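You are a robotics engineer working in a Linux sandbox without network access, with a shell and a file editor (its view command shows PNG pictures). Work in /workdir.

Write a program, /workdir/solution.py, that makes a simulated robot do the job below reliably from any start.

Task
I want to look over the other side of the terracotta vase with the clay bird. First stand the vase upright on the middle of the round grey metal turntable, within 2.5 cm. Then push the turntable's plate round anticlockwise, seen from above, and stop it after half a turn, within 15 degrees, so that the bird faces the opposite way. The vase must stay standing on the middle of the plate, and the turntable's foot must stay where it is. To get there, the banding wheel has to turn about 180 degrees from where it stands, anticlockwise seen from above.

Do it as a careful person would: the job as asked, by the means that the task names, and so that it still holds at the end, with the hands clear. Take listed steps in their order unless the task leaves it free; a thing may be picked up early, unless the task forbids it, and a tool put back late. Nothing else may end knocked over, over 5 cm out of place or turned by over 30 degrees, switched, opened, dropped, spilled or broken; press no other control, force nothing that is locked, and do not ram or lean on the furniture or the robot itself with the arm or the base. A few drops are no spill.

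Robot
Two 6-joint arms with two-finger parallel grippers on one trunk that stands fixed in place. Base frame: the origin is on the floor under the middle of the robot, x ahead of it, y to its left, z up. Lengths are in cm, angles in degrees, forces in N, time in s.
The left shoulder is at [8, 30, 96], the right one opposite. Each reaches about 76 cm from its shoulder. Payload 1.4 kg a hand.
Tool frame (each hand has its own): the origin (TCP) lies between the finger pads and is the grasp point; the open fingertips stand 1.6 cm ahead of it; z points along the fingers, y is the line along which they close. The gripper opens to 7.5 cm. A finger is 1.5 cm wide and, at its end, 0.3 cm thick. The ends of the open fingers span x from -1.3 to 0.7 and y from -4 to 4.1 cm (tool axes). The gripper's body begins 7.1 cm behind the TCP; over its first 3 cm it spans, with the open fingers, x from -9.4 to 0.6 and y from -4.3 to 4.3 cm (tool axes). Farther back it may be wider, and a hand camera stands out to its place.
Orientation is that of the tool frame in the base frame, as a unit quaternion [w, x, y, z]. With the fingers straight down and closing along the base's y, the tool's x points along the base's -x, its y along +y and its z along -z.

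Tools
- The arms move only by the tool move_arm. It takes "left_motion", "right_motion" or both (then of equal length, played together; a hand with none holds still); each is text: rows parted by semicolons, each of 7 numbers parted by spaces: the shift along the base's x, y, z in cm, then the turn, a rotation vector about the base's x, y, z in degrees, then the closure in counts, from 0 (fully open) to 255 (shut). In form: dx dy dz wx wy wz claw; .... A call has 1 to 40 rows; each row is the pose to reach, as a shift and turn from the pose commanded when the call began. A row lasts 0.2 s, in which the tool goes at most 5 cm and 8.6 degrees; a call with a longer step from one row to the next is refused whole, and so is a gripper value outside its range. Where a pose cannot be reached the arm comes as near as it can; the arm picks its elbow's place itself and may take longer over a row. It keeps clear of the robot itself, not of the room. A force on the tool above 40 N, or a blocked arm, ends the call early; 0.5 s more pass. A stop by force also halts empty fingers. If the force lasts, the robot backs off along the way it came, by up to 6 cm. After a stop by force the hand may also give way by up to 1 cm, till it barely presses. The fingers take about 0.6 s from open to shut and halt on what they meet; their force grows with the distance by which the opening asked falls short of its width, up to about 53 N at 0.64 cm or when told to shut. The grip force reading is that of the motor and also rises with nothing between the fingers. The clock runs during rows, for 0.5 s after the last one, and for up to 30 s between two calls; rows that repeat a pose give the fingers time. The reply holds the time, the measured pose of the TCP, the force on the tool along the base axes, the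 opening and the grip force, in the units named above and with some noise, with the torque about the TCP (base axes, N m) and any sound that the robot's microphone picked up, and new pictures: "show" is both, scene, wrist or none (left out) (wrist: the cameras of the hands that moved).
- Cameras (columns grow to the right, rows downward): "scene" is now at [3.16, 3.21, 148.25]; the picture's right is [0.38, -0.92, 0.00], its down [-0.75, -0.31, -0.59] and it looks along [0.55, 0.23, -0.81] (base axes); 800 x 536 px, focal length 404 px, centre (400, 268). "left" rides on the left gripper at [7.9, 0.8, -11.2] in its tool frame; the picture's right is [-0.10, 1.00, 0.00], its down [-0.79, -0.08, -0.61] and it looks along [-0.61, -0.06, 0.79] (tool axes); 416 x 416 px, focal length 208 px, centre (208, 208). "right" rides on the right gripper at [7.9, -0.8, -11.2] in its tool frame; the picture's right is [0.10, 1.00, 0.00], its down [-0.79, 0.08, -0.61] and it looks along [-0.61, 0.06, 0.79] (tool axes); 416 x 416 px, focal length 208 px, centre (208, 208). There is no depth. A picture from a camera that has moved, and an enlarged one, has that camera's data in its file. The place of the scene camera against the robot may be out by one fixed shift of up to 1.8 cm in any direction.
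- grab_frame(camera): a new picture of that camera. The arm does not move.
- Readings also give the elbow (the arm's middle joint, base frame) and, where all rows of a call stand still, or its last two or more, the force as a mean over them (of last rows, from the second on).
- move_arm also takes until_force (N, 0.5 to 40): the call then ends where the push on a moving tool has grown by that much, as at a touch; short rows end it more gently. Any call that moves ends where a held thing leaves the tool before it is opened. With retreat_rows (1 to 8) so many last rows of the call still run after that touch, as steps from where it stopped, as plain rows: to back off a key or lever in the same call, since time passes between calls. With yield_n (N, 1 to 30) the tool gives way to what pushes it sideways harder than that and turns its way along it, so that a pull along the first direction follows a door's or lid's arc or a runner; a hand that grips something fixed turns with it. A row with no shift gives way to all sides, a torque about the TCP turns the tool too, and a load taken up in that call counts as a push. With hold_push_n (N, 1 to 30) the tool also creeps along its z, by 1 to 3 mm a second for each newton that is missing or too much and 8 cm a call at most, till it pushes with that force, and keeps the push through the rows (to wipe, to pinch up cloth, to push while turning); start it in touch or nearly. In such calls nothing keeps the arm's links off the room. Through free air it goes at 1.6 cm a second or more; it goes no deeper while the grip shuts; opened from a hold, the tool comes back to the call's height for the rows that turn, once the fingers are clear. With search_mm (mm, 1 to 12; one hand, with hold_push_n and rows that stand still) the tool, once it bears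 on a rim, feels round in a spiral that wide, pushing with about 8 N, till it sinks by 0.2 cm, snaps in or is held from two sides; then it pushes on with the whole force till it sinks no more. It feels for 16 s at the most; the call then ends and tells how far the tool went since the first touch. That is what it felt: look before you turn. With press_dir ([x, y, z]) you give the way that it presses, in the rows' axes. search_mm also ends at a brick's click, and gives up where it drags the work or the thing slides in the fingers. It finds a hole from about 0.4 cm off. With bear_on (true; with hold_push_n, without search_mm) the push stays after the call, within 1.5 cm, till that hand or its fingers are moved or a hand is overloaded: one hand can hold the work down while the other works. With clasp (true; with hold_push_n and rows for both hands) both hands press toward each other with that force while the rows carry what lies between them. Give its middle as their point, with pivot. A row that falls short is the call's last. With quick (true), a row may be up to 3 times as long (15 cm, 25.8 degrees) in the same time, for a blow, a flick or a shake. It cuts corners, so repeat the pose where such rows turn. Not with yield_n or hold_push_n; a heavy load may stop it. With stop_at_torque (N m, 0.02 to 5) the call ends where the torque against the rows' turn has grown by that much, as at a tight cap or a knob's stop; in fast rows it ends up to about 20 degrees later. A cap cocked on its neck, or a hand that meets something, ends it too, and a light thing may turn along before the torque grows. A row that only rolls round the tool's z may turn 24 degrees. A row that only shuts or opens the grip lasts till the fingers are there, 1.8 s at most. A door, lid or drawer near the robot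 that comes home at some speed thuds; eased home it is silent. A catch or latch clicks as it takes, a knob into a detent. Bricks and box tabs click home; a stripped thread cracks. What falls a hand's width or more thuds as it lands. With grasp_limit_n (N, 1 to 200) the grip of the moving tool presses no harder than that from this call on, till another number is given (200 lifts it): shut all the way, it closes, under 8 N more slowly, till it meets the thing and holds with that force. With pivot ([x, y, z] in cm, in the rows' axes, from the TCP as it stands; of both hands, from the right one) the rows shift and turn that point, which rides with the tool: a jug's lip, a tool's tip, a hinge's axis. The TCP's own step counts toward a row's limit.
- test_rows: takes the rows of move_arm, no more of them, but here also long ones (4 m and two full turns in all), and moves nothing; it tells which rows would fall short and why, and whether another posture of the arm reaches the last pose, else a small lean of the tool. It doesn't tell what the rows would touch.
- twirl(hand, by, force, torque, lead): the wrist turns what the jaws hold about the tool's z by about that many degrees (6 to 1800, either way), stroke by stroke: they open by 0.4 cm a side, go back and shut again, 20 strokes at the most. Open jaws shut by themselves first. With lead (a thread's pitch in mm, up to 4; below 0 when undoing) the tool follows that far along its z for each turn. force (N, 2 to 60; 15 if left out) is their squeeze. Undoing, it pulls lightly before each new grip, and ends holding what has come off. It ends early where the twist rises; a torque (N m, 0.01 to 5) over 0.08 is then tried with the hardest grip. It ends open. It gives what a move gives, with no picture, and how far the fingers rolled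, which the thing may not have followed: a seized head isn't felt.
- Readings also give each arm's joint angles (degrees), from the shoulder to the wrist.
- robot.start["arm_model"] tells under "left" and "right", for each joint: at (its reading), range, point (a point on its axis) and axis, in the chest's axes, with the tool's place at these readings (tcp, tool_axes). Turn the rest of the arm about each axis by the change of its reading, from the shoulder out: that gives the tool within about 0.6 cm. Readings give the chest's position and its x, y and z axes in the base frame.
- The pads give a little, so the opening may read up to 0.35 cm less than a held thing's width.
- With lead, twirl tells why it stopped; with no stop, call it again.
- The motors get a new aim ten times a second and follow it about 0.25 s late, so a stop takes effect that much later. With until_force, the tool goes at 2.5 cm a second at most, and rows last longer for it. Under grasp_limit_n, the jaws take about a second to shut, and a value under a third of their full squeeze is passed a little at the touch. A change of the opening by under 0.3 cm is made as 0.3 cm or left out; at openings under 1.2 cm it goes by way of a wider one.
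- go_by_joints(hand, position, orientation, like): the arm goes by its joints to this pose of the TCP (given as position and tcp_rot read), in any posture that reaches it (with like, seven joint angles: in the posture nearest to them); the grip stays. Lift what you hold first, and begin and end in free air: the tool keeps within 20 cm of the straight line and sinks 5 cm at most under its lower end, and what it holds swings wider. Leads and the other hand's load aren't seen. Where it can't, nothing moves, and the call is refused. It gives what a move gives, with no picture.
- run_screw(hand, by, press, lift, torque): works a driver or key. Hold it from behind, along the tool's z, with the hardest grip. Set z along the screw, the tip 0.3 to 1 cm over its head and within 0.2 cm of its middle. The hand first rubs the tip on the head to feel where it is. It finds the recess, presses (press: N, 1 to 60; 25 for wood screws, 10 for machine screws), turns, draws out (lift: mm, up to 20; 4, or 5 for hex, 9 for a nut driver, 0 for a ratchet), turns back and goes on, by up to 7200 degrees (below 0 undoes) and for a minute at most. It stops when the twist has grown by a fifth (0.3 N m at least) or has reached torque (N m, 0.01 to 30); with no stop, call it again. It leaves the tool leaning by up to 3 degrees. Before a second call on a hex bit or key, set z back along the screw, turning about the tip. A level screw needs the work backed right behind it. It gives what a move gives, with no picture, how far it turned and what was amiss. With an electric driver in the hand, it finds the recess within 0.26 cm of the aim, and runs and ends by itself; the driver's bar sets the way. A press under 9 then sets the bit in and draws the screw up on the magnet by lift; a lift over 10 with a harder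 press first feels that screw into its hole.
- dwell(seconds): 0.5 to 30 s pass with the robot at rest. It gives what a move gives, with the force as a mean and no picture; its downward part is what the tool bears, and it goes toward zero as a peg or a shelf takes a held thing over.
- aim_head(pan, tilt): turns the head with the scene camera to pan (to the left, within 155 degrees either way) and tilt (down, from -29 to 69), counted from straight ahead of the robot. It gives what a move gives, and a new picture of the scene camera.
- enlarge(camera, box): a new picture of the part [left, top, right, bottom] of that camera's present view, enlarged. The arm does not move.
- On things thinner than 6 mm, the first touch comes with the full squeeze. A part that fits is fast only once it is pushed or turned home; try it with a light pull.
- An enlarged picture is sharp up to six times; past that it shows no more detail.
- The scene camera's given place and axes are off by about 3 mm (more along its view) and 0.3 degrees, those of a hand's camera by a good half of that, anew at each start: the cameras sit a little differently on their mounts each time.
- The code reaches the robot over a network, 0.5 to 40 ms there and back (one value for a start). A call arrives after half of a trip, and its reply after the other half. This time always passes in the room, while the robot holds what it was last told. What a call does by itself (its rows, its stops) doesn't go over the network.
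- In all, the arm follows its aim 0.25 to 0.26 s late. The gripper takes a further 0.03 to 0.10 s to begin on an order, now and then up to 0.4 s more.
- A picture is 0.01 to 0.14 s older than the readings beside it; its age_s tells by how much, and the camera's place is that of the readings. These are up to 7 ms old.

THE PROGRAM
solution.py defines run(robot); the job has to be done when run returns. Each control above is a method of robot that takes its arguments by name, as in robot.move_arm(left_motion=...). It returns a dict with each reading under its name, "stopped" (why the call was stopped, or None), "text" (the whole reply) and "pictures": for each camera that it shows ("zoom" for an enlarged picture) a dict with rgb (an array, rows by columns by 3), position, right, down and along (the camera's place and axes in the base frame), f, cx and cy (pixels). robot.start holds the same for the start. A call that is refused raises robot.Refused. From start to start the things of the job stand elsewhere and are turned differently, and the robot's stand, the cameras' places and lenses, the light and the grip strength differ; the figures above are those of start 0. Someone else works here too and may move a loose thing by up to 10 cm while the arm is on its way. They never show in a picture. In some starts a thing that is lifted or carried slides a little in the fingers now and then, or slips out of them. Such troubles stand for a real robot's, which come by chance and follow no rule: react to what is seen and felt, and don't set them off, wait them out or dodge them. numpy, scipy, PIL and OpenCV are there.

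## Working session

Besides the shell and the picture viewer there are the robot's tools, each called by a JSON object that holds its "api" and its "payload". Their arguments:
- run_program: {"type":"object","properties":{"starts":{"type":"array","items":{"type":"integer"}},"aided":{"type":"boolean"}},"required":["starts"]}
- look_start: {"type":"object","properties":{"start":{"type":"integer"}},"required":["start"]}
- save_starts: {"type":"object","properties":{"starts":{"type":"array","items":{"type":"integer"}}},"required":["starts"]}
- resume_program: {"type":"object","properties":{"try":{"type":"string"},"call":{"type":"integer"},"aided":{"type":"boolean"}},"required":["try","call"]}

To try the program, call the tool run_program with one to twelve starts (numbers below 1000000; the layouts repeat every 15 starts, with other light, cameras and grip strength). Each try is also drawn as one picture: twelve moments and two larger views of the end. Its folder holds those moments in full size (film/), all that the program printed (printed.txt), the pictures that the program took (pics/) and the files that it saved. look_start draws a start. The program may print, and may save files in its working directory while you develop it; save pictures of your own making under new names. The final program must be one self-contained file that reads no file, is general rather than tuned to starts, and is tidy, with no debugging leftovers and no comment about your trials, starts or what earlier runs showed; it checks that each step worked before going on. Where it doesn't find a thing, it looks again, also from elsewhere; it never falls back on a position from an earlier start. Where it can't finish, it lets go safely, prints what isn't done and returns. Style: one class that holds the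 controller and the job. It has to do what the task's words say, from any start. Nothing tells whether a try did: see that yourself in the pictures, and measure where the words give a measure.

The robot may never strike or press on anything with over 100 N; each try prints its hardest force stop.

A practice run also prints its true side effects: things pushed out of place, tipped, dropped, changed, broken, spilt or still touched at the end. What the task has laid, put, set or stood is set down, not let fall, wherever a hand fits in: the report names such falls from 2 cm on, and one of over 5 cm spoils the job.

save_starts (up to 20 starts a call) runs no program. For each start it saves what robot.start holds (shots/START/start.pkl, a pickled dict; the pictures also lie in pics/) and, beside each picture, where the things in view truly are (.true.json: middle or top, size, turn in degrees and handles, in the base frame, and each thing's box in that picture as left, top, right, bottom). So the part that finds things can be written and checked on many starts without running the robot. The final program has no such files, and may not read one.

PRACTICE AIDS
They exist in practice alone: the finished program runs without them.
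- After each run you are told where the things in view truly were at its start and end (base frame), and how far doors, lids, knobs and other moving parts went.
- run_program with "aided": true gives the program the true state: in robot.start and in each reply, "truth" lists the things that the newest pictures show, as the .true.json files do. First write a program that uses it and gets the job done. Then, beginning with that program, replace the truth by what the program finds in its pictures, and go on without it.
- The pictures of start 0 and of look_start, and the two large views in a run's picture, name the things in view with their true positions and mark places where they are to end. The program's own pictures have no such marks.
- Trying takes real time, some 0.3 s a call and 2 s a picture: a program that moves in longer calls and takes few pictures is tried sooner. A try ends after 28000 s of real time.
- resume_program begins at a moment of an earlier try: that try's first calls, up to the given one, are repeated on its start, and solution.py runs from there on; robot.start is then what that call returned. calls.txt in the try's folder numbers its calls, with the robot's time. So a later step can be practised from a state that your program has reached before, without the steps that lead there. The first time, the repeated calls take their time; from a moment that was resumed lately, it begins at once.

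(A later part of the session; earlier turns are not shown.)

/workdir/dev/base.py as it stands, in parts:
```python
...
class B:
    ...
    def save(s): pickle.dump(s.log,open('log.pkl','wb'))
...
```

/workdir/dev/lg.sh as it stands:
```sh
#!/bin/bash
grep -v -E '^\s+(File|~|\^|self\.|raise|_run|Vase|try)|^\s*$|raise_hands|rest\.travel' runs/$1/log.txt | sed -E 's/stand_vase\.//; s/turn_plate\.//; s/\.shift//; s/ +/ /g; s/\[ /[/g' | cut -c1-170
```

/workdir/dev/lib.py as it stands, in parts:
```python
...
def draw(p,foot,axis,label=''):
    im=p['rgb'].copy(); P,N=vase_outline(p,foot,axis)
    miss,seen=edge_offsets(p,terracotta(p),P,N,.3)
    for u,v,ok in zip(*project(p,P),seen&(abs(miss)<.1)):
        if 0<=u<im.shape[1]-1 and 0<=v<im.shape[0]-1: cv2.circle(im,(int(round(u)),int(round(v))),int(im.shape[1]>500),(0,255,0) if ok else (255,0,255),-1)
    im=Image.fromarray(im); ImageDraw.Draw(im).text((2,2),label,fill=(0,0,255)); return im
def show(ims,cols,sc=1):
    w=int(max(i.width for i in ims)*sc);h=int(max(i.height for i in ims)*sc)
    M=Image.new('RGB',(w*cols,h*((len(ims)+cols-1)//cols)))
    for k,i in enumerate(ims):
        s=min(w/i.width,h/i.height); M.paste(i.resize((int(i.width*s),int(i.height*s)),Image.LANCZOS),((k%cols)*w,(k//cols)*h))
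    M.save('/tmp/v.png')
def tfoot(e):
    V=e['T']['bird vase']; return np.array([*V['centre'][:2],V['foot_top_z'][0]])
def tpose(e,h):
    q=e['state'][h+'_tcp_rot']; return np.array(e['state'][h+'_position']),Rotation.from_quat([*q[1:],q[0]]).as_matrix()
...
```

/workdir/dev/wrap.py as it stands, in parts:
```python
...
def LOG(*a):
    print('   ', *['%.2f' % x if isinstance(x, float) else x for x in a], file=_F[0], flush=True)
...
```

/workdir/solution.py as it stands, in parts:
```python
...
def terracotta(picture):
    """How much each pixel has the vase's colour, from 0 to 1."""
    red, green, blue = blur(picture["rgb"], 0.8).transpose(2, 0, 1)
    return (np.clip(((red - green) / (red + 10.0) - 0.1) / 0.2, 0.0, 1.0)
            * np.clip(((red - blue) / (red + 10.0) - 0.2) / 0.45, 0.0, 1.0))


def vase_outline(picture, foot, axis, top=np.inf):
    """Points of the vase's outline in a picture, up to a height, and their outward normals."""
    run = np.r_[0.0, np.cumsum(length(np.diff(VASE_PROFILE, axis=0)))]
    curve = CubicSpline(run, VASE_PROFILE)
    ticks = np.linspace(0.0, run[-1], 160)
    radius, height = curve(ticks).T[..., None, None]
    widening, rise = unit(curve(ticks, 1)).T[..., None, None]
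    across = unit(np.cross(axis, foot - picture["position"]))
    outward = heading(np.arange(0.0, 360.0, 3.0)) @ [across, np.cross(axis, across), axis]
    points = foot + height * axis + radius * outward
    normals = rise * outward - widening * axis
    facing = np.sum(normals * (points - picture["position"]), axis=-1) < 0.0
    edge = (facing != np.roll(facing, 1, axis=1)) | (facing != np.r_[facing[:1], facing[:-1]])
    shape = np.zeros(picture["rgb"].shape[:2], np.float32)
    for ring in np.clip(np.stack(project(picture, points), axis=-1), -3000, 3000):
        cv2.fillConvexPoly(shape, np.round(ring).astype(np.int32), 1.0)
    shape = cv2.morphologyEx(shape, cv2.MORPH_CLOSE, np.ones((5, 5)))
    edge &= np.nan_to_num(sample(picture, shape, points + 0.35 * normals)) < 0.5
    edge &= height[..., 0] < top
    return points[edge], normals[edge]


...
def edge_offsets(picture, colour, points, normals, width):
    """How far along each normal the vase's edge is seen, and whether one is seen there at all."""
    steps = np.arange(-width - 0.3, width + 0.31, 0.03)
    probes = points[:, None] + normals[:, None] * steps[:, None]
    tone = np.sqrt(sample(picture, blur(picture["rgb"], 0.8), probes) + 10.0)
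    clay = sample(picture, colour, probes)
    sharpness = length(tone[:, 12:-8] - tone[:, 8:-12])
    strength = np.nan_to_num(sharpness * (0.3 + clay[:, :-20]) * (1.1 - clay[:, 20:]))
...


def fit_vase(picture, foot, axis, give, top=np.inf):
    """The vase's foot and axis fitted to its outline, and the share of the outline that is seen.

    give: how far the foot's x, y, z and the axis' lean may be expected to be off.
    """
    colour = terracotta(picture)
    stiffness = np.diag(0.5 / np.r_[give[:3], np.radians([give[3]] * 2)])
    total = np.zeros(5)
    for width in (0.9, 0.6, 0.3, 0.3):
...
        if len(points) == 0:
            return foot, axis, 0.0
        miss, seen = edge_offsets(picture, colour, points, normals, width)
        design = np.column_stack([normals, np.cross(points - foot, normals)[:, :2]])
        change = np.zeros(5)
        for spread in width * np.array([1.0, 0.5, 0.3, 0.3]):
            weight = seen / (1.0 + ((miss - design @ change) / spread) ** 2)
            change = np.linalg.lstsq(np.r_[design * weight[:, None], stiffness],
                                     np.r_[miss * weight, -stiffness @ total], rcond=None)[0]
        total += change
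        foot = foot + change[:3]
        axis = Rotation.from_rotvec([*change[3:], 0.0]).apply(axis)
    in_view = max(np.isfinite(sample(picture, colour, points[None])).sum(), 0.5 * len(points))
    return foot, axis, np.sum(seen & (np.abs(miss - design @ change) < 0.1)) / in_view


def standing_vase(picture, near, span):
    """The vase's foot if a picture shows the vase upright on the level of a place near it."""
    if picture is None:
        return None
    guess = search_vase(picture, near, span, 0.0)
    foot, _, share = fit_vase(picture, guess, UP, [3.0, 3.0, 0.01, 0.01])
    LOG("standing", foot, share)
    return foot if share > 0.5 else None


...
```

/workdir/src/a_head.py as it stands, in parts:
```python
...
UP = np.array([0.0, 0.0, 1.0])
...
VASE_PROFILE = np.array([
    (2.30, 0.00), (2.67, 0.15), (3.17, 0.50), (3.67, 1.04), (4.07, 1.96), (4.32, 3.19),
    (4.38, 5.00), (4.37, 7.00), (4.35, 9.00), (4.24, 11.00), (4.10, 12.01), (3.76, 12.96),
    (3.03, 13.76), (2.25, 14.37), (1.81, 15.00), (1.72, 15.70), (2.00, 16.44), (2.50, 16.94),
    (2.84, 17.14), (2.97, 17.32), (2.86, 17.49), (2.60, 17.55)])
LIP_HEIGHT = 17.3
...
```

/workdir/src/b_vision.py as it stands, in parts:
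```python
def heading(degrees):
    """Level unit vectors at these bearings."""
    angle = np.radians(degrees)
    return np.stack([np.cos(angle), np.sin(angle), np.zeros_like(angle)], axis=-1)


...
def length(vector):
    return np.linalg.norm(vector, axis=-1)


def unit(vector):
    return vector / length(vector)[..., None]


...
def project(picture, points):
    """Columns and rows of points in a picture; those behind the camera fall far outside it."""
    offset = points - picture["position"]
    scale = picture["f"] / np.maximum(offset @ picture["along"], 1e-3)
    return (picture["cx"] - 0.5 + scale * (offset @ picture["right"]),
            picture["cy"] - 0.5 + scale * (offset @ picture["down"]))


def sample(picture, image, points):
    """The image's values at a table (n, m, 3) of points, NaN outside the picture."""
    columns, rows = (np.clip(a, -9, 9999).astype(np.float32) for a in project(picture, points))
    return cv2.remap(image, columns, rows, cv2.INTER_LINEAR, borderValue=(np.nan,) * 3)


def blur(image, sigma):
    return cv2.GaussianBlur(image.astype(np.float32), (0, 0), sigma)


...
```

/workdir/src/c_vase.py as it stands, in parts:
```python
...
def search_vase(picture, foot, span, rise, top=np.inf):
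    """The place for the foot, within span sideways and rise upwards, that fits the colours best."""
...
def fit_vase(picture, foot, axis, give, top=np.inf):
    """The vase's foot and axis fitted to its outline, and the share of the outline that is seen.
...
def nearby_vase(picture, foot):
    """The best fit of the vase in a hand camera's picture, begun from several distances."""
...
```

{"api": "run_program", "payload": {"starts": [7,5,12], "aided": true}}

```text
start 7: the program ran to its end; ended at 383 s after 267 calls; force stops 0; side effects: none; picture: runs/013_start7/film.png
truly, at the start (base frame, cm): bird vase middle [41.9, 19.8, 83.8], turned -48.0 degrees; banding wheel plate top [45.9, -1.8, 83.4], turned -41.0 degrees; banding wheel middle [45.9, -1.8, 82.7], turned to -0.0 degrees (shut 0.0, open 360.0); clay ball middle [30.7, 34.9, 76.3]; clay tub lid middle [49.1, 58.7, 80.3], turned -31.0 degrees; banding wheel stand middle [45.9, -1.8, 78.0], turned -41.0 degrees; clay tub middle [49.1, 58.7, 77.7], turned -31.0 degrees; round rolling board middle [66.3, 15.6, 75.4], turned -41.0 degrees; kingfisher sketch middle [69.3, 49.9, 75.2], its own corners [[57.2, 45.7, 75.2], [69.2, 37.1, 75.2], [81.4, 54.2, 75.2], [69.4, 62.8, 75.2]], 100% lying open; right table drawer middle [70.0, -19.9, 66.7], slid to 0.0 (shut 0.0, open 25.0); talc bottle cap middle [77.4, 7.8, 84.5], turned -41.0 degrees; talc bottle middle [77.4, 7.8, 80.0], turned -41.0 degrees
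truly, at the end (base frame, cm): bird vase middle [43.1, 19.8, 83.8], turned -45.0 degrees; banding wheel plate top [45.9, -1.8, 83.4], turned -41.0 degrees; banding wheel middle [45.9, -1.8, 82.7], turned to -0.0 degrees (shut 0.0, open 360.0); clay ball middle [30.7, 34.9, 76.3]; clay tub lid middle [49.1, 58.7, 80.3], turned -31.0 degrees; clay tub middle [49.1, 58.7, 77.7], turned -31.0 degrees; fan rotor middle [31.1, 77.6, 101.6], turned to 0.0 degrees (shut 0.0, open 180.0); banding wheel stand middle [45.9, -1.8, 78.0], turned -41.0 degrees; small round clay cutter middle [4.5, 57.4, 76.1], turned -41.0 degrees; left table drawer middle [16.8, 25.7, 66.7], slid to 0.0 (shut 0.0, open 25.0); desk fan middle [32.3, 81.6, 95.1], turned -17.0 degrees; large round clay cutter middle [9.8, 67.4, 76.1], turned -41.0 degrees
truly, parts that move: banding wheel turns from 0 (shut) to 360 (open) degrees: -0 at the start, -0 to -0 on the way, -0 at the end; right table drawer slides from 0 (shut) to 250 (open) mm: 0 at the start, 0 to 0 on the way, 0 at the end; fan rotor turns from 0 (shut) to 180 (open) degrees: 0 at the start, 0 to 0 on the way, 0 at the end; desk fan speed dial turns from 0 (shut) to 120 (open) degrees: 0 at the start, 0 to 0 on the way, 0 at the end; left table drawer slides from 0 (shut) to 250 (open) mm: 0 at the start, 0 to 0 on the way, 0 at the end
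200 53.6 [0.4 0.2] g5.80 t0 [0.3 0.2] g5.80 t1 [0.3 0.2] g5.80 t1 [0.5 0.2] g5.80 t0
200 54.2 [0.1 0.2] g5.82 t0 [0.2 0.2] g5.82 t0 [0.2 0.2] g5.82 t0 [0.2 0.1] g5.82 t0
200 54.1 [0.6 0.2] g5.80 t0 [0.7 0.2] g5.80 t1 [0.7 0.2] g5.80 t1 [0.6 0.1] g5.80 t0
200 54.3 [0.6 0.2] g5.80 t0 [0.5 0.2] g5.80 t0 [0.6 0.2] g5.80 t0 [0.6 0.2] g5.80 t0
25 22.3 [-0.1  0.1] g5.83 t0 [-0.1  0.1] g5.83 t1 [-0.1  0. ] g5.83 t1 [-0.1  0.1] g5.83 t0
25 20.6 [0.7 0.1] g5.83 t0 [0.7 0.1] g5.83 t1 [0.7 0.1] g5.83 t1 [ 0.8 -0. ] g5.83 t0
25 22.4 [0.2 0.1] g5.85 t0 [0.2 0. ] g5.85 t0 [0.2 0.1] g5.85 t0 [0.2 0.1] g5.85 t0
25 21.5 [0.9 0.2] g5.85 t0 [0.8 0.2] g5.85 t0 [0.7 0.2] g5.85 t0 [0.8 0.2] g5.85 t0

start 5: the program ran to its end; ended at 382 s after 269 calls; force stops 0; side effects: none; picture: runs/013_start5/film.png
truly, at the start (base frame, cm): bird vase middle [38.6, 26.3, 85.3], turned 46.0 degrees; banding wheel plate top [44.6, 2.9, 84.9], turned -42.0 degrees; banding wheel middle [44.6, 2.9, 84.2], turned to -0.0 degrees (shut 0.0, open 360.0); round rolling board middle [65.3, 20.0, 76.9], turned -42.0 degrees; small clay lump middle [69.0, 23.3, 77.4]; clay ball middle [30.2, 40.0, 77.8]; banding wheel stand middle [44.6, 2.9, 79.5], turned -42.0 degrees; talc bottle cap middle [76.3, 11.9, 86.0], turned -42.0 degrees; talc bottle middle [76.3, 11.9, 81.5], turned -42.0 degrees; kingfisher sketch middle [69.1, 54.2, 76.7], its own corners [[56.9, 50.2, 76.6], [68.7, 41.3, 76.7], [81.3, 58.1, 76.6], [69.5, 67.0, 76.7]], 100% lying open; clay tub lid middle [49.1, 63.4, 81.8], turned -32.0 degrees; clay tub middle [49.1, 63.4, 79.2], turned -32.0 degrees; ball stylus middle [85.3, 30.2, 77.1], turned -49.0 degrees; right table drawer middle [68.2, -15.7, 68.2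], slid to 0.0 (shut 0.0, open 25.0); modelling stick middle [87.7, 34.7, 77.1], turned -37.0 degrees; needle tool middle [76.4, 1.8, 77.2], turned 54.0 degrees
truly, at the end (base frame, cm): bird vase middle [36.3, 26.5, 85.3], turned 47.0 degrees; banding wheel plate top [44.6, 2.9, 84.9], turned -42.0 degrees; banding wheel middle [44.6, 2.9, 84.2], turned to -0.0 degrees (shut 0.0, open 360.0); clay ball middle [30.2, 40.0, 77.8]; clay tub lid middle [49.1, 63.4, 81.8], turned -32.0 degrees; clay tub middle [49.1, 63.4, 79.2], turned -32.0 degrees; fan rotor middle [31.5, 82.7, 103.1], turned to 0.0 degrees (shut 0.0, open 180.0); left table drawer middle [16.1, 31.1, 68.2], slid to 0.0 (shut 0.0, open 25.0); small round clay cutter middle [4.5, 63.1, 77.6], turned -42.0 degrees; banding wheel stand middle [44.6, 2.9, 79.5], turned -42.0 degrees
truly, parts that move: banding wheel turns from 0 (shut) to 360 (open) degrees: -0 at the start, -0 to -0 on the way, -0 at the end; right table drawer slides from 0 (shut) to 250 (open) mm: 0 at the start, 0 to 0 on the way, 0 at the end; fan rotor turns from 0 (shut) to 180 (open) degrees: 0 at the start, 0 to 0 on the way, 0 at the end; left table drawer slides from 0 (shut) to 250 (open) mm: 0 at the start, 0 to 0 on the way, 0 at the end
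200 59.5 [ 0.2 -0.2] g5.78 t0 [ 0.2 -0.2] g5.78 t1 [ 0.2 -0.2] g5.78 t1 [ 0.3 -0.3] g5.78 t1
200 59.2 [ 0.3 -0.3] g5.78 t0 [ 0.2 -0.2] g5.78 t1 [ 0.3 -0.2] g5.78 t1 [ 0.3 -0.3] g5.78 t1
200 58.9 [ 0.2 -0.2] g5.78 t0 [ 0.1 -0.2] g5.78 t1 [ 0.1 -0.2] g5.78 t1 [ 0.2 -0.3] g5.78 t1
200 59.0 [-0.  -0.3] g5.76 t0 [-0.1 -0.3] g5.76 t1 [-0.1 -0.3] g5.76 t1 [-0.  -0.3] g5.76 t1
25 23.5 [-0.4 -0.2] g5.81 t0 [-0.4 -0.1] g5.81 t0 [-0.4 -0.2] g5.81 t0 [-0.3 -0.2] g5.81 t1
25 23.1 [-0.1 -0.3] g5.81 t0 [-0.1 -0.2] g5.81 t1 [-0.1 -0.2] g5.81 t1 [-0.1 -0.2] g5.81 t1
25 24.7 [-0.  -0.1] g5.83 t0 [-0.1 -0. ] g5.83 t1 [-0.1 -0.1] g5.83 t1 [ 0.  -0.1] g5.83 t1
25 23.9 [-0.4 -0.3] g5.81 t0 [-0.4 -0.2] g5.81 t1 [-0.4 -0.2] g5.81 t1 [-0.3 -0.3] g5.78 t1

start 12: the program ran to its end; ended at 319 s after 243 calls; force stops 0; side effects: vase was dropped, not set down; bird vase was let fall 6 cm into its place; picture: runs/013_start12/film.png
truly, at the start (base frame, cm): bird vase middle [49.1, 27.7, 83.7], turned 23.0 degrees; banding wheel plate top [50.1, 1.6, 83.3], turned -44.0 degrees; banding wheel middle [50.1, 1.6, 82.6], turned to -0.0 degrees (shut 0.0, open 360.0); clay ball middle [37.1, 39.2, 76.2]; small round clay cutter middle [12.3, 63.2, 76.0], turned -44.0 degrees; banding wheel stand middle [50.1, 1.6, 77.9], turned -44.0 degrees; fan rotor middle [40.0, 81.8, 101.5], turned to 0.0 degrees (shut 0.0, open 180.0); large round clay cutter middle [18.1, 72.8, 76.0], turned -44.0 degrees; clay tub lid middle [56.9, 61.8, 80.2], turned -34.0 degrees; right table drawer middle [73.0, -17.9, 66.6], slid to 0.0 (shut 0.0, open 25.0); desk fan speed dial middle [39.0, 79.1, 79.8], turned to 0.0 degrees (shut 0.0, open 120.0); clay tub middle [56.9, 61.8, 77.6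], turned -34.0 degrees
truly, at the end (base frame, cm): bird vase middle [52.9, 30.9, 83.7], turned 19.0 degrees; banding wheel plate top [50.1, 1.6, 83.3], turned -44.0 degrees; banding wheel middle [50.1, 1.6, 82.6], turned to -0.0 degrees (shut 0.0, open 360.0); clay ball middle [37.1, 39.2, 76.2]; clay tub lid middle [56.9, 61.8, 80.2], turned -34.0 degrees; fan rotor middle [40.0, 81.8, 101.5], turned to 0.0 degrees (shut 0.0, open 180.0); small round clay cutter middle [12.3, 63.2, 76.0], turned -44.0 degrees; clay tub middle [56.9, 61.8, 77.6], turned -34.0 degrees; banding wheel stand middle [50.1, 1.6, 77.9], turned -44.0 degrees
truly, parts that move: banding wheel turns from 0 (shut) to 360 (open) degrees: -0 at the start, -0 to -0 on the way, -0 at the end; fan rotor turns from 0 (shut) to 180 (open) degrees: 0 at the start, 0 to 0 on the way, 0 at the end; right table drawer slides from 0 (shut) to 250 (open) mm: 0 at the start, 0 to 0 on the way, 0 at the end; desk fan speed dial turns from 0 (shut) to 120 (open) degrees: 0 at the start, 0 to 0 on the way, 0 at the end
200 57.9 [-0.   0.2] g5.80 t0 [-0.1  0.3] g5.80 t0 [-0.1  0.3] g5.80 t0 [-0.1  0.3] g5.80 t1
200 58.0 [ 0.1 -0.1] g5.78 t0 ed (stopped in row 8 (left t=79.6
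200 58.1 [0.3 0. ] g5.78 t0 ed (stopped in row 7 (left t=108.5
200 57.8 [ 0.3 -0.3] g5.74 t0 ed (stopped in row 9 (left t=137.3
25 23.6 [ 0.1 -0.2] g5.78 t0 [ 0.1 -0.3] g5.78 t0 [ 0.1 -0.2] g5.78 t0 [ 0.2 -0.2] g5.78 t0
25 23.3 [ 0.3 -0.3] g5.77 t0 ed (stopped in row 12 (lef t=217.1
25 23.7 [ 0.6 -0. ] g5.80 t0 [ 0.6 -0. ] g5.80 t0 [ 0.7 -0.1] g5.80 t0 [ 0.6 -0. ] g5.80 t0
25 23.1 [ 0.3 -0.2] g5.80 t0 [ 0.3 -0.1] g5.80 t0 [ 0.3 -0.1] g5.80 t0 [ 0.2 -0.1] g5.80 t0
```

```bash
cd /workdir && cat > dev/strokes.py <<'E'
import sys,re
for d in sys.argv[1:]:
    o=d[-10:]
    for l in open(d+'/log.txt'):
        l=re.sub(r' +',' ',l.strip()).replace('[ ','[')
        if l.startswith('remaining'): o+='\n  rem '+l.split()[1][:-1]
        if l.startswith('sight right'): o+=' sh '+l.split()[-1]
        if l.startswith('middle'): o+=' '+l[7:]+' w'
        if l.startswith('no spot'): o+=' NOSPOT'
        m=re.match(r'\d+ \S*stroke\S* .* w (\S+)',l)
        if m and 'travel' not in l: o+=' %d'%float(m[1])
    print(o)
E
python dev/strokes.py runs/010_start*; dev/lg.sh 010_start42 | head -16 | cut -c1-130
```

```text
10_start20
  rem 179.5 sh 0.67 [1.43 0.72 -1.83] w 0 -9 -9 64 64 64 64
  rem 115.5 sh 0.70 [1.64 0.56 -2.13] w 64 64 64 139 142 141 141
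  rem 39.0 sh 0.77 [1.58 0.48 -1.81] w 141 141 141 186 187 187 187
  rem -6.5 sh 0.72 [1.41 0.31 -2.01] w 187 187 187 182 182 182 182
  rem -1.5
10_start26
  rem 178.0 sh 0.77 [-0.82 -0.16 -0.08] w 1 0 0 69 71 70 70
  rem 109.0 sh 0.87 [-0.6 0.11 0.54] w 70 70 71 135 136 136 136
  rem 44.0 sh 0.74 [-0.76 0.03 0.54] w 136 136 137 178 179 179 179
  rem 1.0
10_start29
  rem 190.0 sh 0.96 [-0.64 0.79 -0.33] w -10 -12 -13 57 58 56 56 NOSPOT
  rem 123.5 sh 0.95 [-0.79 0.73 -0.37] w 56 52 52 124 125 122 122
  rem 58.5 sh 0.77 [-0.61 0.63 0.75] w 122 122 121 175 176 176 176
  rem 4.0
10_start31
  rem 188.0 sh 0.69 [-0.39 1.12 -0.27] w -8 -8 -8 68 69 68 68 NOSPOT
  rem 111.5 sh 0.70 [-0.76 0.8 -0.22] w 68 68 68 140 140 140 140
  rem 40.0 sh 0.69 [-0.75 0.47 0.51] w 140 140 140 179 180 180 180
  rem 0.0
10_start34
  rem 179.0 sh 0.83 [-1.32 1.84 0.9 ] w 0 0 0 71 71 70 70
  rem 109.5 sh 0.96 [-1.45 1.78 1.23] w 70 70 70 135 136 136 136
  rem 44.0 sh 0.87 [-1.6 1.72 1.36] w 136 136 136 179 179 179 179
  rem 1.0
10_start37
  rem 165.5 sh 0.78 [1.1 0.23 -1.08] w 14 0 0 75 76 76 76
  rem 103.5 sh 0.79 [1. -0.09 -0.94] w 76 76 76 144 145 145 145
  rem 35.0 sh 0.70 [0.95 0.04 -0.91] w 145 145 145 181 182 182 182
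  rem -2.0
10_start39
  rem 169.0 sh 0.74 [0.19 1.24 1.17] w 10 5 4 63 63 57 57 NOSPOT
  rem 122.0 sh 0.82 [0.23 0.93 1.17] w 57 54 53 110 111 104 104
  rem 75.5 sh 0.85 [-0.02 0.84 1.77] w 104 106 107 162 163 163 163
  rem 17.5 sh 0.73 [-0.19 0.73 1.77] w 163 163 163 178 179 179 179
  rem 1.5
10_start42
  rem 180.0 sh 0.66 [0.16 2.59 1.62] w 0 -1 -1 70 70 70 70
  rem 109.5 sh 0.55 [-0.08 3.13 0.77] w 70 68 68 143 143 143 143
  rem 37.5 sh 0.71 [-0.41 2.23 1.44] w 143 143 143 179 180 180 180
  rem 0.5
 standing [55.73 -3.63 84.41] 0.05
 standing [48.68 28.04 76.16] 0.75
 found [-1.4 26.66 -8.25] [50.08 1.39 84.41]
12 travel t17 l [39.1 31.11 105.65] Fz -1.3 gap 7.51 | v [-1. 26.1 -8.3] yaw 23.0 tilt 0 w -0.0
13 travel t19 l [39.62 31.07 97.8 ] Fz 1.2 gap 7.51 | v [-1. 26.1 -8.3] yaw 23.0 tilt 0 w -0.0
 sight left [42.17 29.59 77.03] [1.83 -0.05] 0.45
 lip in tool 11.00 [2.73 -0.49 -5.72]
15 set_claw t20 l [39.62 31.07 97.79] Fz 2.0 gap 7.51 | v [-1. 26.1 -8.3] yaw 23.0 tilt 0 w -0.0
16 advance t23 l [30.35 34. 102.49] Fz -3.8 gap 7.51 | v [-1. 26.1 -8.3] yaw 23.0 tilt 0 w -0.0
 SETBACK the vase has moved
 standing [55.92 -3.38 84.42] 0.08
 standing [48.67 28.04 76.17] 0.76
 found [-1.4 26.65 -8.25] [50.07 1.39 84.42]
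22 travel t30 l [39.22 31.27 105.56] Fz -2.2 gap 7.51 | v [-1. 26.1 -8.3] yaw 23.0 tilt 0 w -0.0
23 travel t31 l [39.42 30.91 97.92] Fz 1.5 gap 7.51 | v [-1. 26.1 -8.3] yaw 23.0 tilt 0 w -0.0
 sight left [46.04 29.29 76.71] [3.42 -1.8 ] 0.58
```

```bash
cd /workdir && cat > dev/snaps.py <<'E'
exec(open('dev/lib.py').read())
ims=[]
for d in sys.argv[1:]:
    L=pickle.load(open(d+'/log.pkl','rb'))
    E=[e for e in L if e['tag'].endswith('stroke') and 'right' in e['pictures']][:2]
    for e in E:
        im=Image.fromarray(e['pictures']['right']['rgb'][60:260,100:300]); ImageDraw.Draw(im).text((2,2),d[-5:],fill=(0,255,255)); ims.append(im)
show(ims,8,.95)
E
python dev/snaps.py runs/010_start*; cp /tmp/v.png /tmp/v1.png; python - <<'E'
exec(open('dev/lib.py').read())
L=pickle.load(open('runs/010_start42/log.pkl','rb')); p=L[14]['pictures']['left']
ims=[draw(p,*nearby_vase(p,tfoot(L[14]))[:2])]
L=pickle.load(open('runs/010_start31/log.pkl','rb'))
E=[e for e in L if 'remaining' in e['tag'] and 'zoom' in e['pictures']]
ims+=[Image.fromarray(e['pictures']['zoom']['rgb']) for e in E[1:3]]
show(ims,3,.63)
a=Image.open('/tmp/v1.png');b=Image.open('/tmp/v.png');M=Image.new('RGB',(a.width,a.height+b.height));M.paste(a,(0,0));M.paste(b,(0,a.height));M.save('/tmp/v2.png')
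E
```

```text
(no output)
```

View /tmp/v2.png

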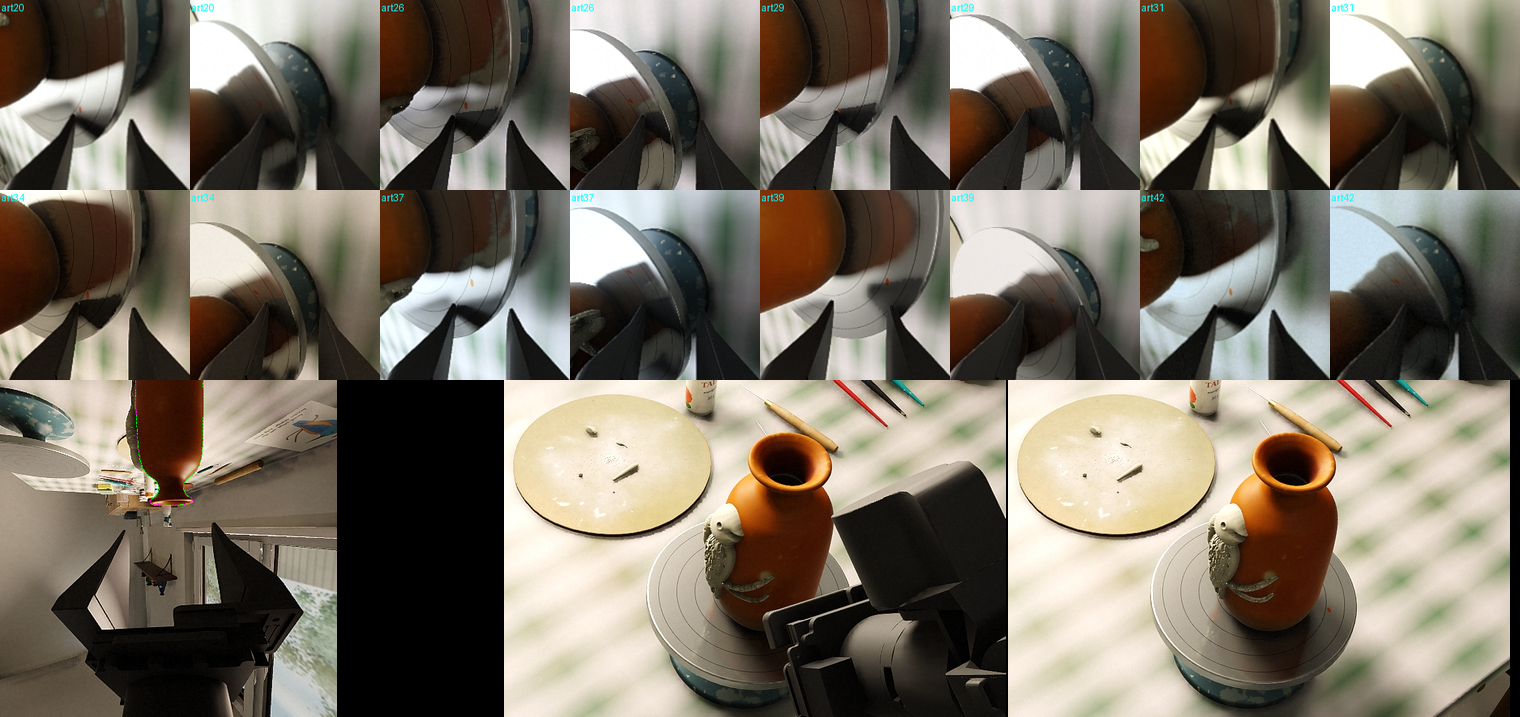

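```bash
cd /workdir && cat > dev/mkbench.py <<'E'
exec(open('dev/lib.py').read())
B=[]
for d in sys.argv[1:]:
    L=pickle.load(open(d+'/log.pkl','rb')); grp=[]; n=0
    for i,e in enumerate(L):
        if 'left' in e['pictures'] and 'line_up' in e['tag']: grp.append((i,e))
        if 'grasp.set_claw' in e['tag'] and grp and n<1:
            n+=1; z=grp[-1][1]; f,a,sh=nearby_vase(z['pictures']['left'],tfoot(z))
            for j,g in grp[:-1][:5]:
                if length(tfoot(g)-tfoot(z))<.5: B.append((d[5:]+':%d'%j,g['pictures']['left'],tfoot(g),f+a*LIP_HEIGHT))
    R=[(i,e) for i,e in enumerate(L) if 'right' in e['pictures'] and 'sight' in e['tag']]
    if R:
        fits=[nearby_vase(e['pictures']['right'],tfoot(e)) for i,e in R]
        off=np.median([f+a*LIP_HEIGHT-tfoot(e) for (f,a,s),(i,e) in zip(fits,R)],0)
        B+=[(d[5:]+':%dR'%i,e['pictures']['right'],tfoot(e),tfoot(e)+off) for i,e in R]
pickle.dump(B,open('dev/bench.pkl','wb')); print(len(B))
E
cat > dev/bench.py <<'E'
exec(open('dev/lib.py').read())
from multiprocessing import Pool
cv2.setNumThreads(1)
B=pickle.load(open('dev/bench.pkl','rb'))
def one(k):
    n,p,F,ref=B[k//2]; g=np.random.default_rng(k)
    f,a,sh=nearby_vase(p,F+g.uniform(-1.5,1.5,3)); return length(f+a*LIP_HEIGHT-ref),sh,f,a
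R=Pool().map(one,range(2*len(B))); e=np.array([r[0] for r in R]); sh=np.array([r[1] for r in R])
print('err',np.percentile(e,[50,80,90,95,99,100]),'share',np.percentile(sh,[0,2,10,50]))
ims=[];done=set()
for k in np.argsort(-e):
    if k//2 in done: continue
    done.add(k//2); p=B[k//2][1]; q=dict(p,rgb=cv2.resize(p['rgb'],None,fx=2,fy=2),f=p['f']*2,cx=p['cx']*2,cy=p['cy']*2)
    im=draw(q,*R[k][2:]); im=im.crop((0,100,420,520) if B[k//2][0][-1]=='R' else (200,0,620,420)); ImageDraw.Draw(im).text((2,400),B[k//2][0]+' %.1f %.2f'%R[k][:2],fill=(0,255,255)); ims.append(im)
    if len(ims)==4: break
show(ims,4,.9)
E
nproc; OMP_NUM_THREADS=1 python dev/mkbench.py runs/010_start* runs/013_start*; time OMP_NUM_THREADS=1 python dev/bench.py
```

```text
2
75
err [0.41 0.59 0.71 0.87 1.21 1.36] share [0.52 0.55 0.69 0.77]
real	0m10.881s
user	0m19.281s
sys	0m1.637s
```

View /tmp/v.png

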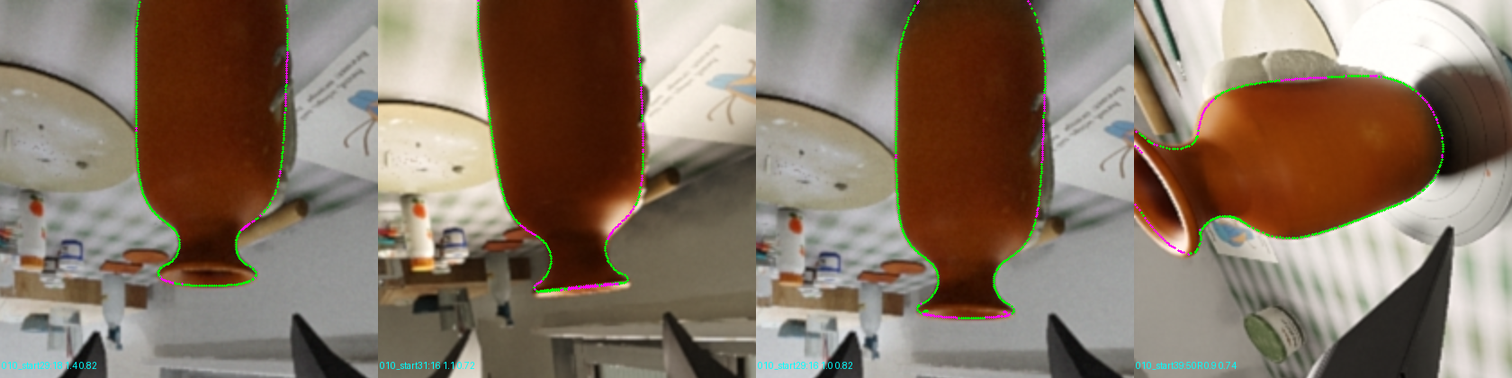

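```bash
cd /workdir && sed -i 's/uniform(-1.5,1.5,3)/uniform(-3,3,3)/' dev/bench.py && export OMP_NUM_THREADS=1 && python dev/bench.py && python - <<'E'
exec(open('dev/lib.py').read())
L=pickle.load(open('runs/010_start42/log.pkl','rb')); e=L[14]; p=e['pictures']['left']; P,R=tpose(e,'left')
F=P+R@[-1.4,0,10.4]-17.3*UP; c=search_vase(p,F,4,3); print(F,tfoot(e),c)
eye=p['position']; s=c+17.3*UP-eye
for k in (.85,.9,.95,1,1.06,1.12,1.2,1.3): print(k,eye+k*s-17.3*UP,*fit_vase(p,eye+k*s-17.3*UP,UP,[3,3,3,8]))
E
```

```text
err [0.4  0.59 0.77 0.91 5.22 9.81] share [0.15 0.54 0.68 0.77]
[48.89 28.13 76.55] [49.1 27.7 76. ] [43.14 29.43 76.9 ]
0.85 [40.67 30.39 77.25] [42.17 29.59 77.03] [ 0.03 -0.    1.  ] 0.4548611111111111
0.9 [41.49 30.07 77.14] [42.3  29.59 76.99] [ 0.04 -0.    1.  ] 0.4178082191780822
0.95 [42.32 29.75 77.02] [42.95 29.62 76.85] [ 0.02 -0.01  1.  ] 0.3527397260273973
1 [43.14 29.43 76.9 ] [43.52 29.55 76.75] [ 0.   -0.01  1.  ] 0.3835616438356164
1.06 [44.12 29.05 76.76] [43.71 29.55 76.7 ] [ 0.01 -0.02  1.  ] 0.40273037542662116
1.12 [45.11 28.67 76.62] [46.48 29.19 76.54] [ 0.01 -0.02  1.  ] 0.5337423312883436
1.2 [46.43 28.16 76.43] [46.17 29.22 76.61] [ 0.06 -0.03  1.  ] 0.5359281437125748
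1.3 [48.07 27.52 76.19] [46.76 29.25 76.54] [ 0.07 -0.04  1.  ] 0.5247252747252747
```

```bash
cd /workdir && cat > src/c_vase.py <<'E'
def terracotta(picture):
    """How much each pixel has the vase's colour, from 0 to 1."""
    red, green, blue = blur(picture["rgb"], 0.8).transpose(2, 0, 1)
    return (np.clip(((red - green) / (red + 10.0) - 0.1) / 0.2, 0.0, 1.0)
            * np.clip(((red - blue) / (red + 10.0) - 0.2) / 0.45, 0.0, 1.0))


def sight_axes(picture, feet, axis):
    """Axes of a vase at each foot, the first across the line of sight and the last its own."""
    across = unit(np.cross(axis, feet - picture["position"]))
    return np.stack([across, np.cross(axis, across), np.broadcast_to(axis, across.shape)], axis=-2)


def vase_outline(picture, foot, axis, top=np.inf):
    """Points of the vase's outline in a picture, up to a height, and their outward normals."""
    run = np.r_[0.0, np.cumsum(length(np.diff(VASE_PROFILE, axis=0)))]
    curve = CubicSpline(run, VASE_PROFILE)
    ticks = np.linspace(0.0, run[-1], 160)
    radius, height = curve(ticks).T[..., None, None]
    widening, rise = unit(curve(ticks, 1)).T[..., None, None]
    outward = heading(np.arange(0.0, 360.0, 3.0)) @ sight_axes(picture, foot, axis)
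    points = foot + height * axis + radius * outward
    normals = rise * outward - widening * axis
    facing = np.sum(normals * (points - picture["position"]), axis=-1) < 0.0
    edge = (facing != np.roll(facing, 1, axis=1)) | (facing != np.r_[facing[:1], facing[:-1]])
    shape = np.zeros(picture["rgb"].shape[:2], np.float32)
    for ring in np.clip(np.stack(project(picture, points), axis=-1), -3000, 3000):
        cv2.fillConvexPoly(shape, np.round(ring).astype(np.int32), 1.0)
    shape = cv2.morphologyEx(shape, cv2.MORPH_CLOSE, np.ones((5, 5)))
    edge &= np.nan_to_num(sample(picture, shape, points + 0.35 * normals)) < 0.5
    edge &= height[..., 0] < top
    return points[edge], normals[edge]


def search_vase(picture, colour, foot, axis, span, plane=LEVEL_PLANE, top=np.inf):
    """The foot, shifted by up to span in a plane, that fits the colours best, and its score."""
    best = 0.0
    for step in (1.0, 0.35):
        points, normals = (part[::5] for part in vase_outline(picture, foot, axis, top))
        if len(points) == 0:
            break
        ticks = step * np.arange(-(span // step), span // step + 1)
        feet = foot + np.stack(np.meshgrid(ticks, ticks), axis=-1).reshape(-1, 2) @ plane
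        turns = sight_axes(picture, foot, axis).T @ sight_axes(picture, feet, axis)
        inner, outer = (sample(picture, colour, feet[:, None] + (points - foot + side) @ turns)
                        for side in (-step * normals, step * normals))
        in_view = np.maximum(np.isfinite(inner - outer).sum(axis=1), 0.6 * len(points))
        score = np.nansum(inner - outer, axis=1) / in_view
        foot, best, span = feet[score.argmax()], score.max(), 2.2
    return foot, best


def edge_offsets(picture, colour, points, normals, width):
    """How far along each normal the vase's edge is seen, and whether one is seen there at all."""
    steps = np.arange(-width - 0.3, width + 0.31, 0.03)
    probes = points[:, None] + normals[:, None] * steps[:, None]
    tone = np.sqrt(sample(picture, blur(picture["rgb"], 0.8), probes) + 10.0)
    clay = sample(picture, colour, probes)
    sharpness = length(tone[:, 12:-8] - tone[:, 8:-12])
    strength = np.nan_to_num(sharpness * (0.3 + clay[:, :-20]) * (1.1 - clay[:, 20:]))
    return steps[10:-10][strength.argmax(axis=1)], strength.max(axis=1) > 0.5


def fit_vase(picture, colour, foot, axis, give, top=np.inf):
    """The vase's foot and axis fitted to its outline, and the share of the outline that is seen.

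    give tells how far the foot's height and the axis' direction may be expected to be off.
    """
    stiffness = np.diag(0.5 / np.r_[3.0, 3.0, give[0], np.radians([give[1]] * 3)])
    total = np.zeros(6)
    for width in (0.9, 0.6, 0.3, 0.3):
        points, normals = vase_outline(picture, foot, axis, top)
        if len(points) == 0:
            return foot, axis, 0.0
        miss, seen = edge_offsets(picture, colour, points, normals, width)
        design = np.column_stack([normals, np.cross(points - foot, normals)])
        change = np.zeros(6)
        for spread in width * np.array([1.0, 0.5, 0.3, 0.3]):
            weight = seen / (1.0 + ((miss - design @ change) / spread) ** 2)
            change = np.linalg.lstsq(np.r_[design * weight[:, None], stiffness],
                                     np.r_[miss * weight, -stiffness @ total], rcond=None)[0]
        total += change
        foot, axis = foot + change[:3], Rotation.from_rotvec(change[3:]).apply(axis)
    in_view = max(np.isfinite(sample(picture, colour, points[None])).sum(), 0.5 * len(points))
    return foot, axis, np.sum(seen & (np.abs(miss - design @ change) < 0.1)) / in_view


def best_vase(picture, guesses, span, give, plane=LEVEL_PLANE, top=np.inf):
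    """The best of the fits that begin with a search round each guess of (foot, axis)."""
    colour = terracotta(picture)
    fits = []
    for foot, axis in guesses:
        start, _ = search_vase(picture, colour, foot, axis, span, plane, top)
        fits.append(fit_vase(picture, colour, start, axis, give, top))
    return max(fits, key=lambda fit: fit[2])


def standing_vase(picture, near, span):
    """The vase's foot if a picture shows the vase upright on the level of a place near it."""
    foot, _, share = best_vase(picture, [(near, UP)], span, (0.01, 0.01))
    LOG("standing", foot, share)
    return foot if share > 0.5 else None


def nearby_vase(picture, foot, axis=UP):
    """The fit of the vase in a hand camera's picture, begun from several distances."""
    sight = unit(foot + 12.0 * axis - picture["position"])
    across = sight_axes(picture, foot, axis)[0]
    guesses = [(foot + farther * sight, axis) for farther in np.arange(-3.0, 3.1, 1.5)]
    return best_vase(picture, guesses, 5.0, (3.0, 8.0), [across, np.cross(sight, across)])


E
sed -i 's/^UP = .*/&\nLEVEL_PLANE = np.eye(3)[:2]/' src/a_head.py; export OMP_NUM_THREADS=1; time python dev/bench.py
```

```text
err [0.42 0.65 0.8  0.94 1.55 4.88] share [0.39 0.55 0.68 0.77]
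real	0m11.921s
user	0m20.362s
sys	0m2.349s
```

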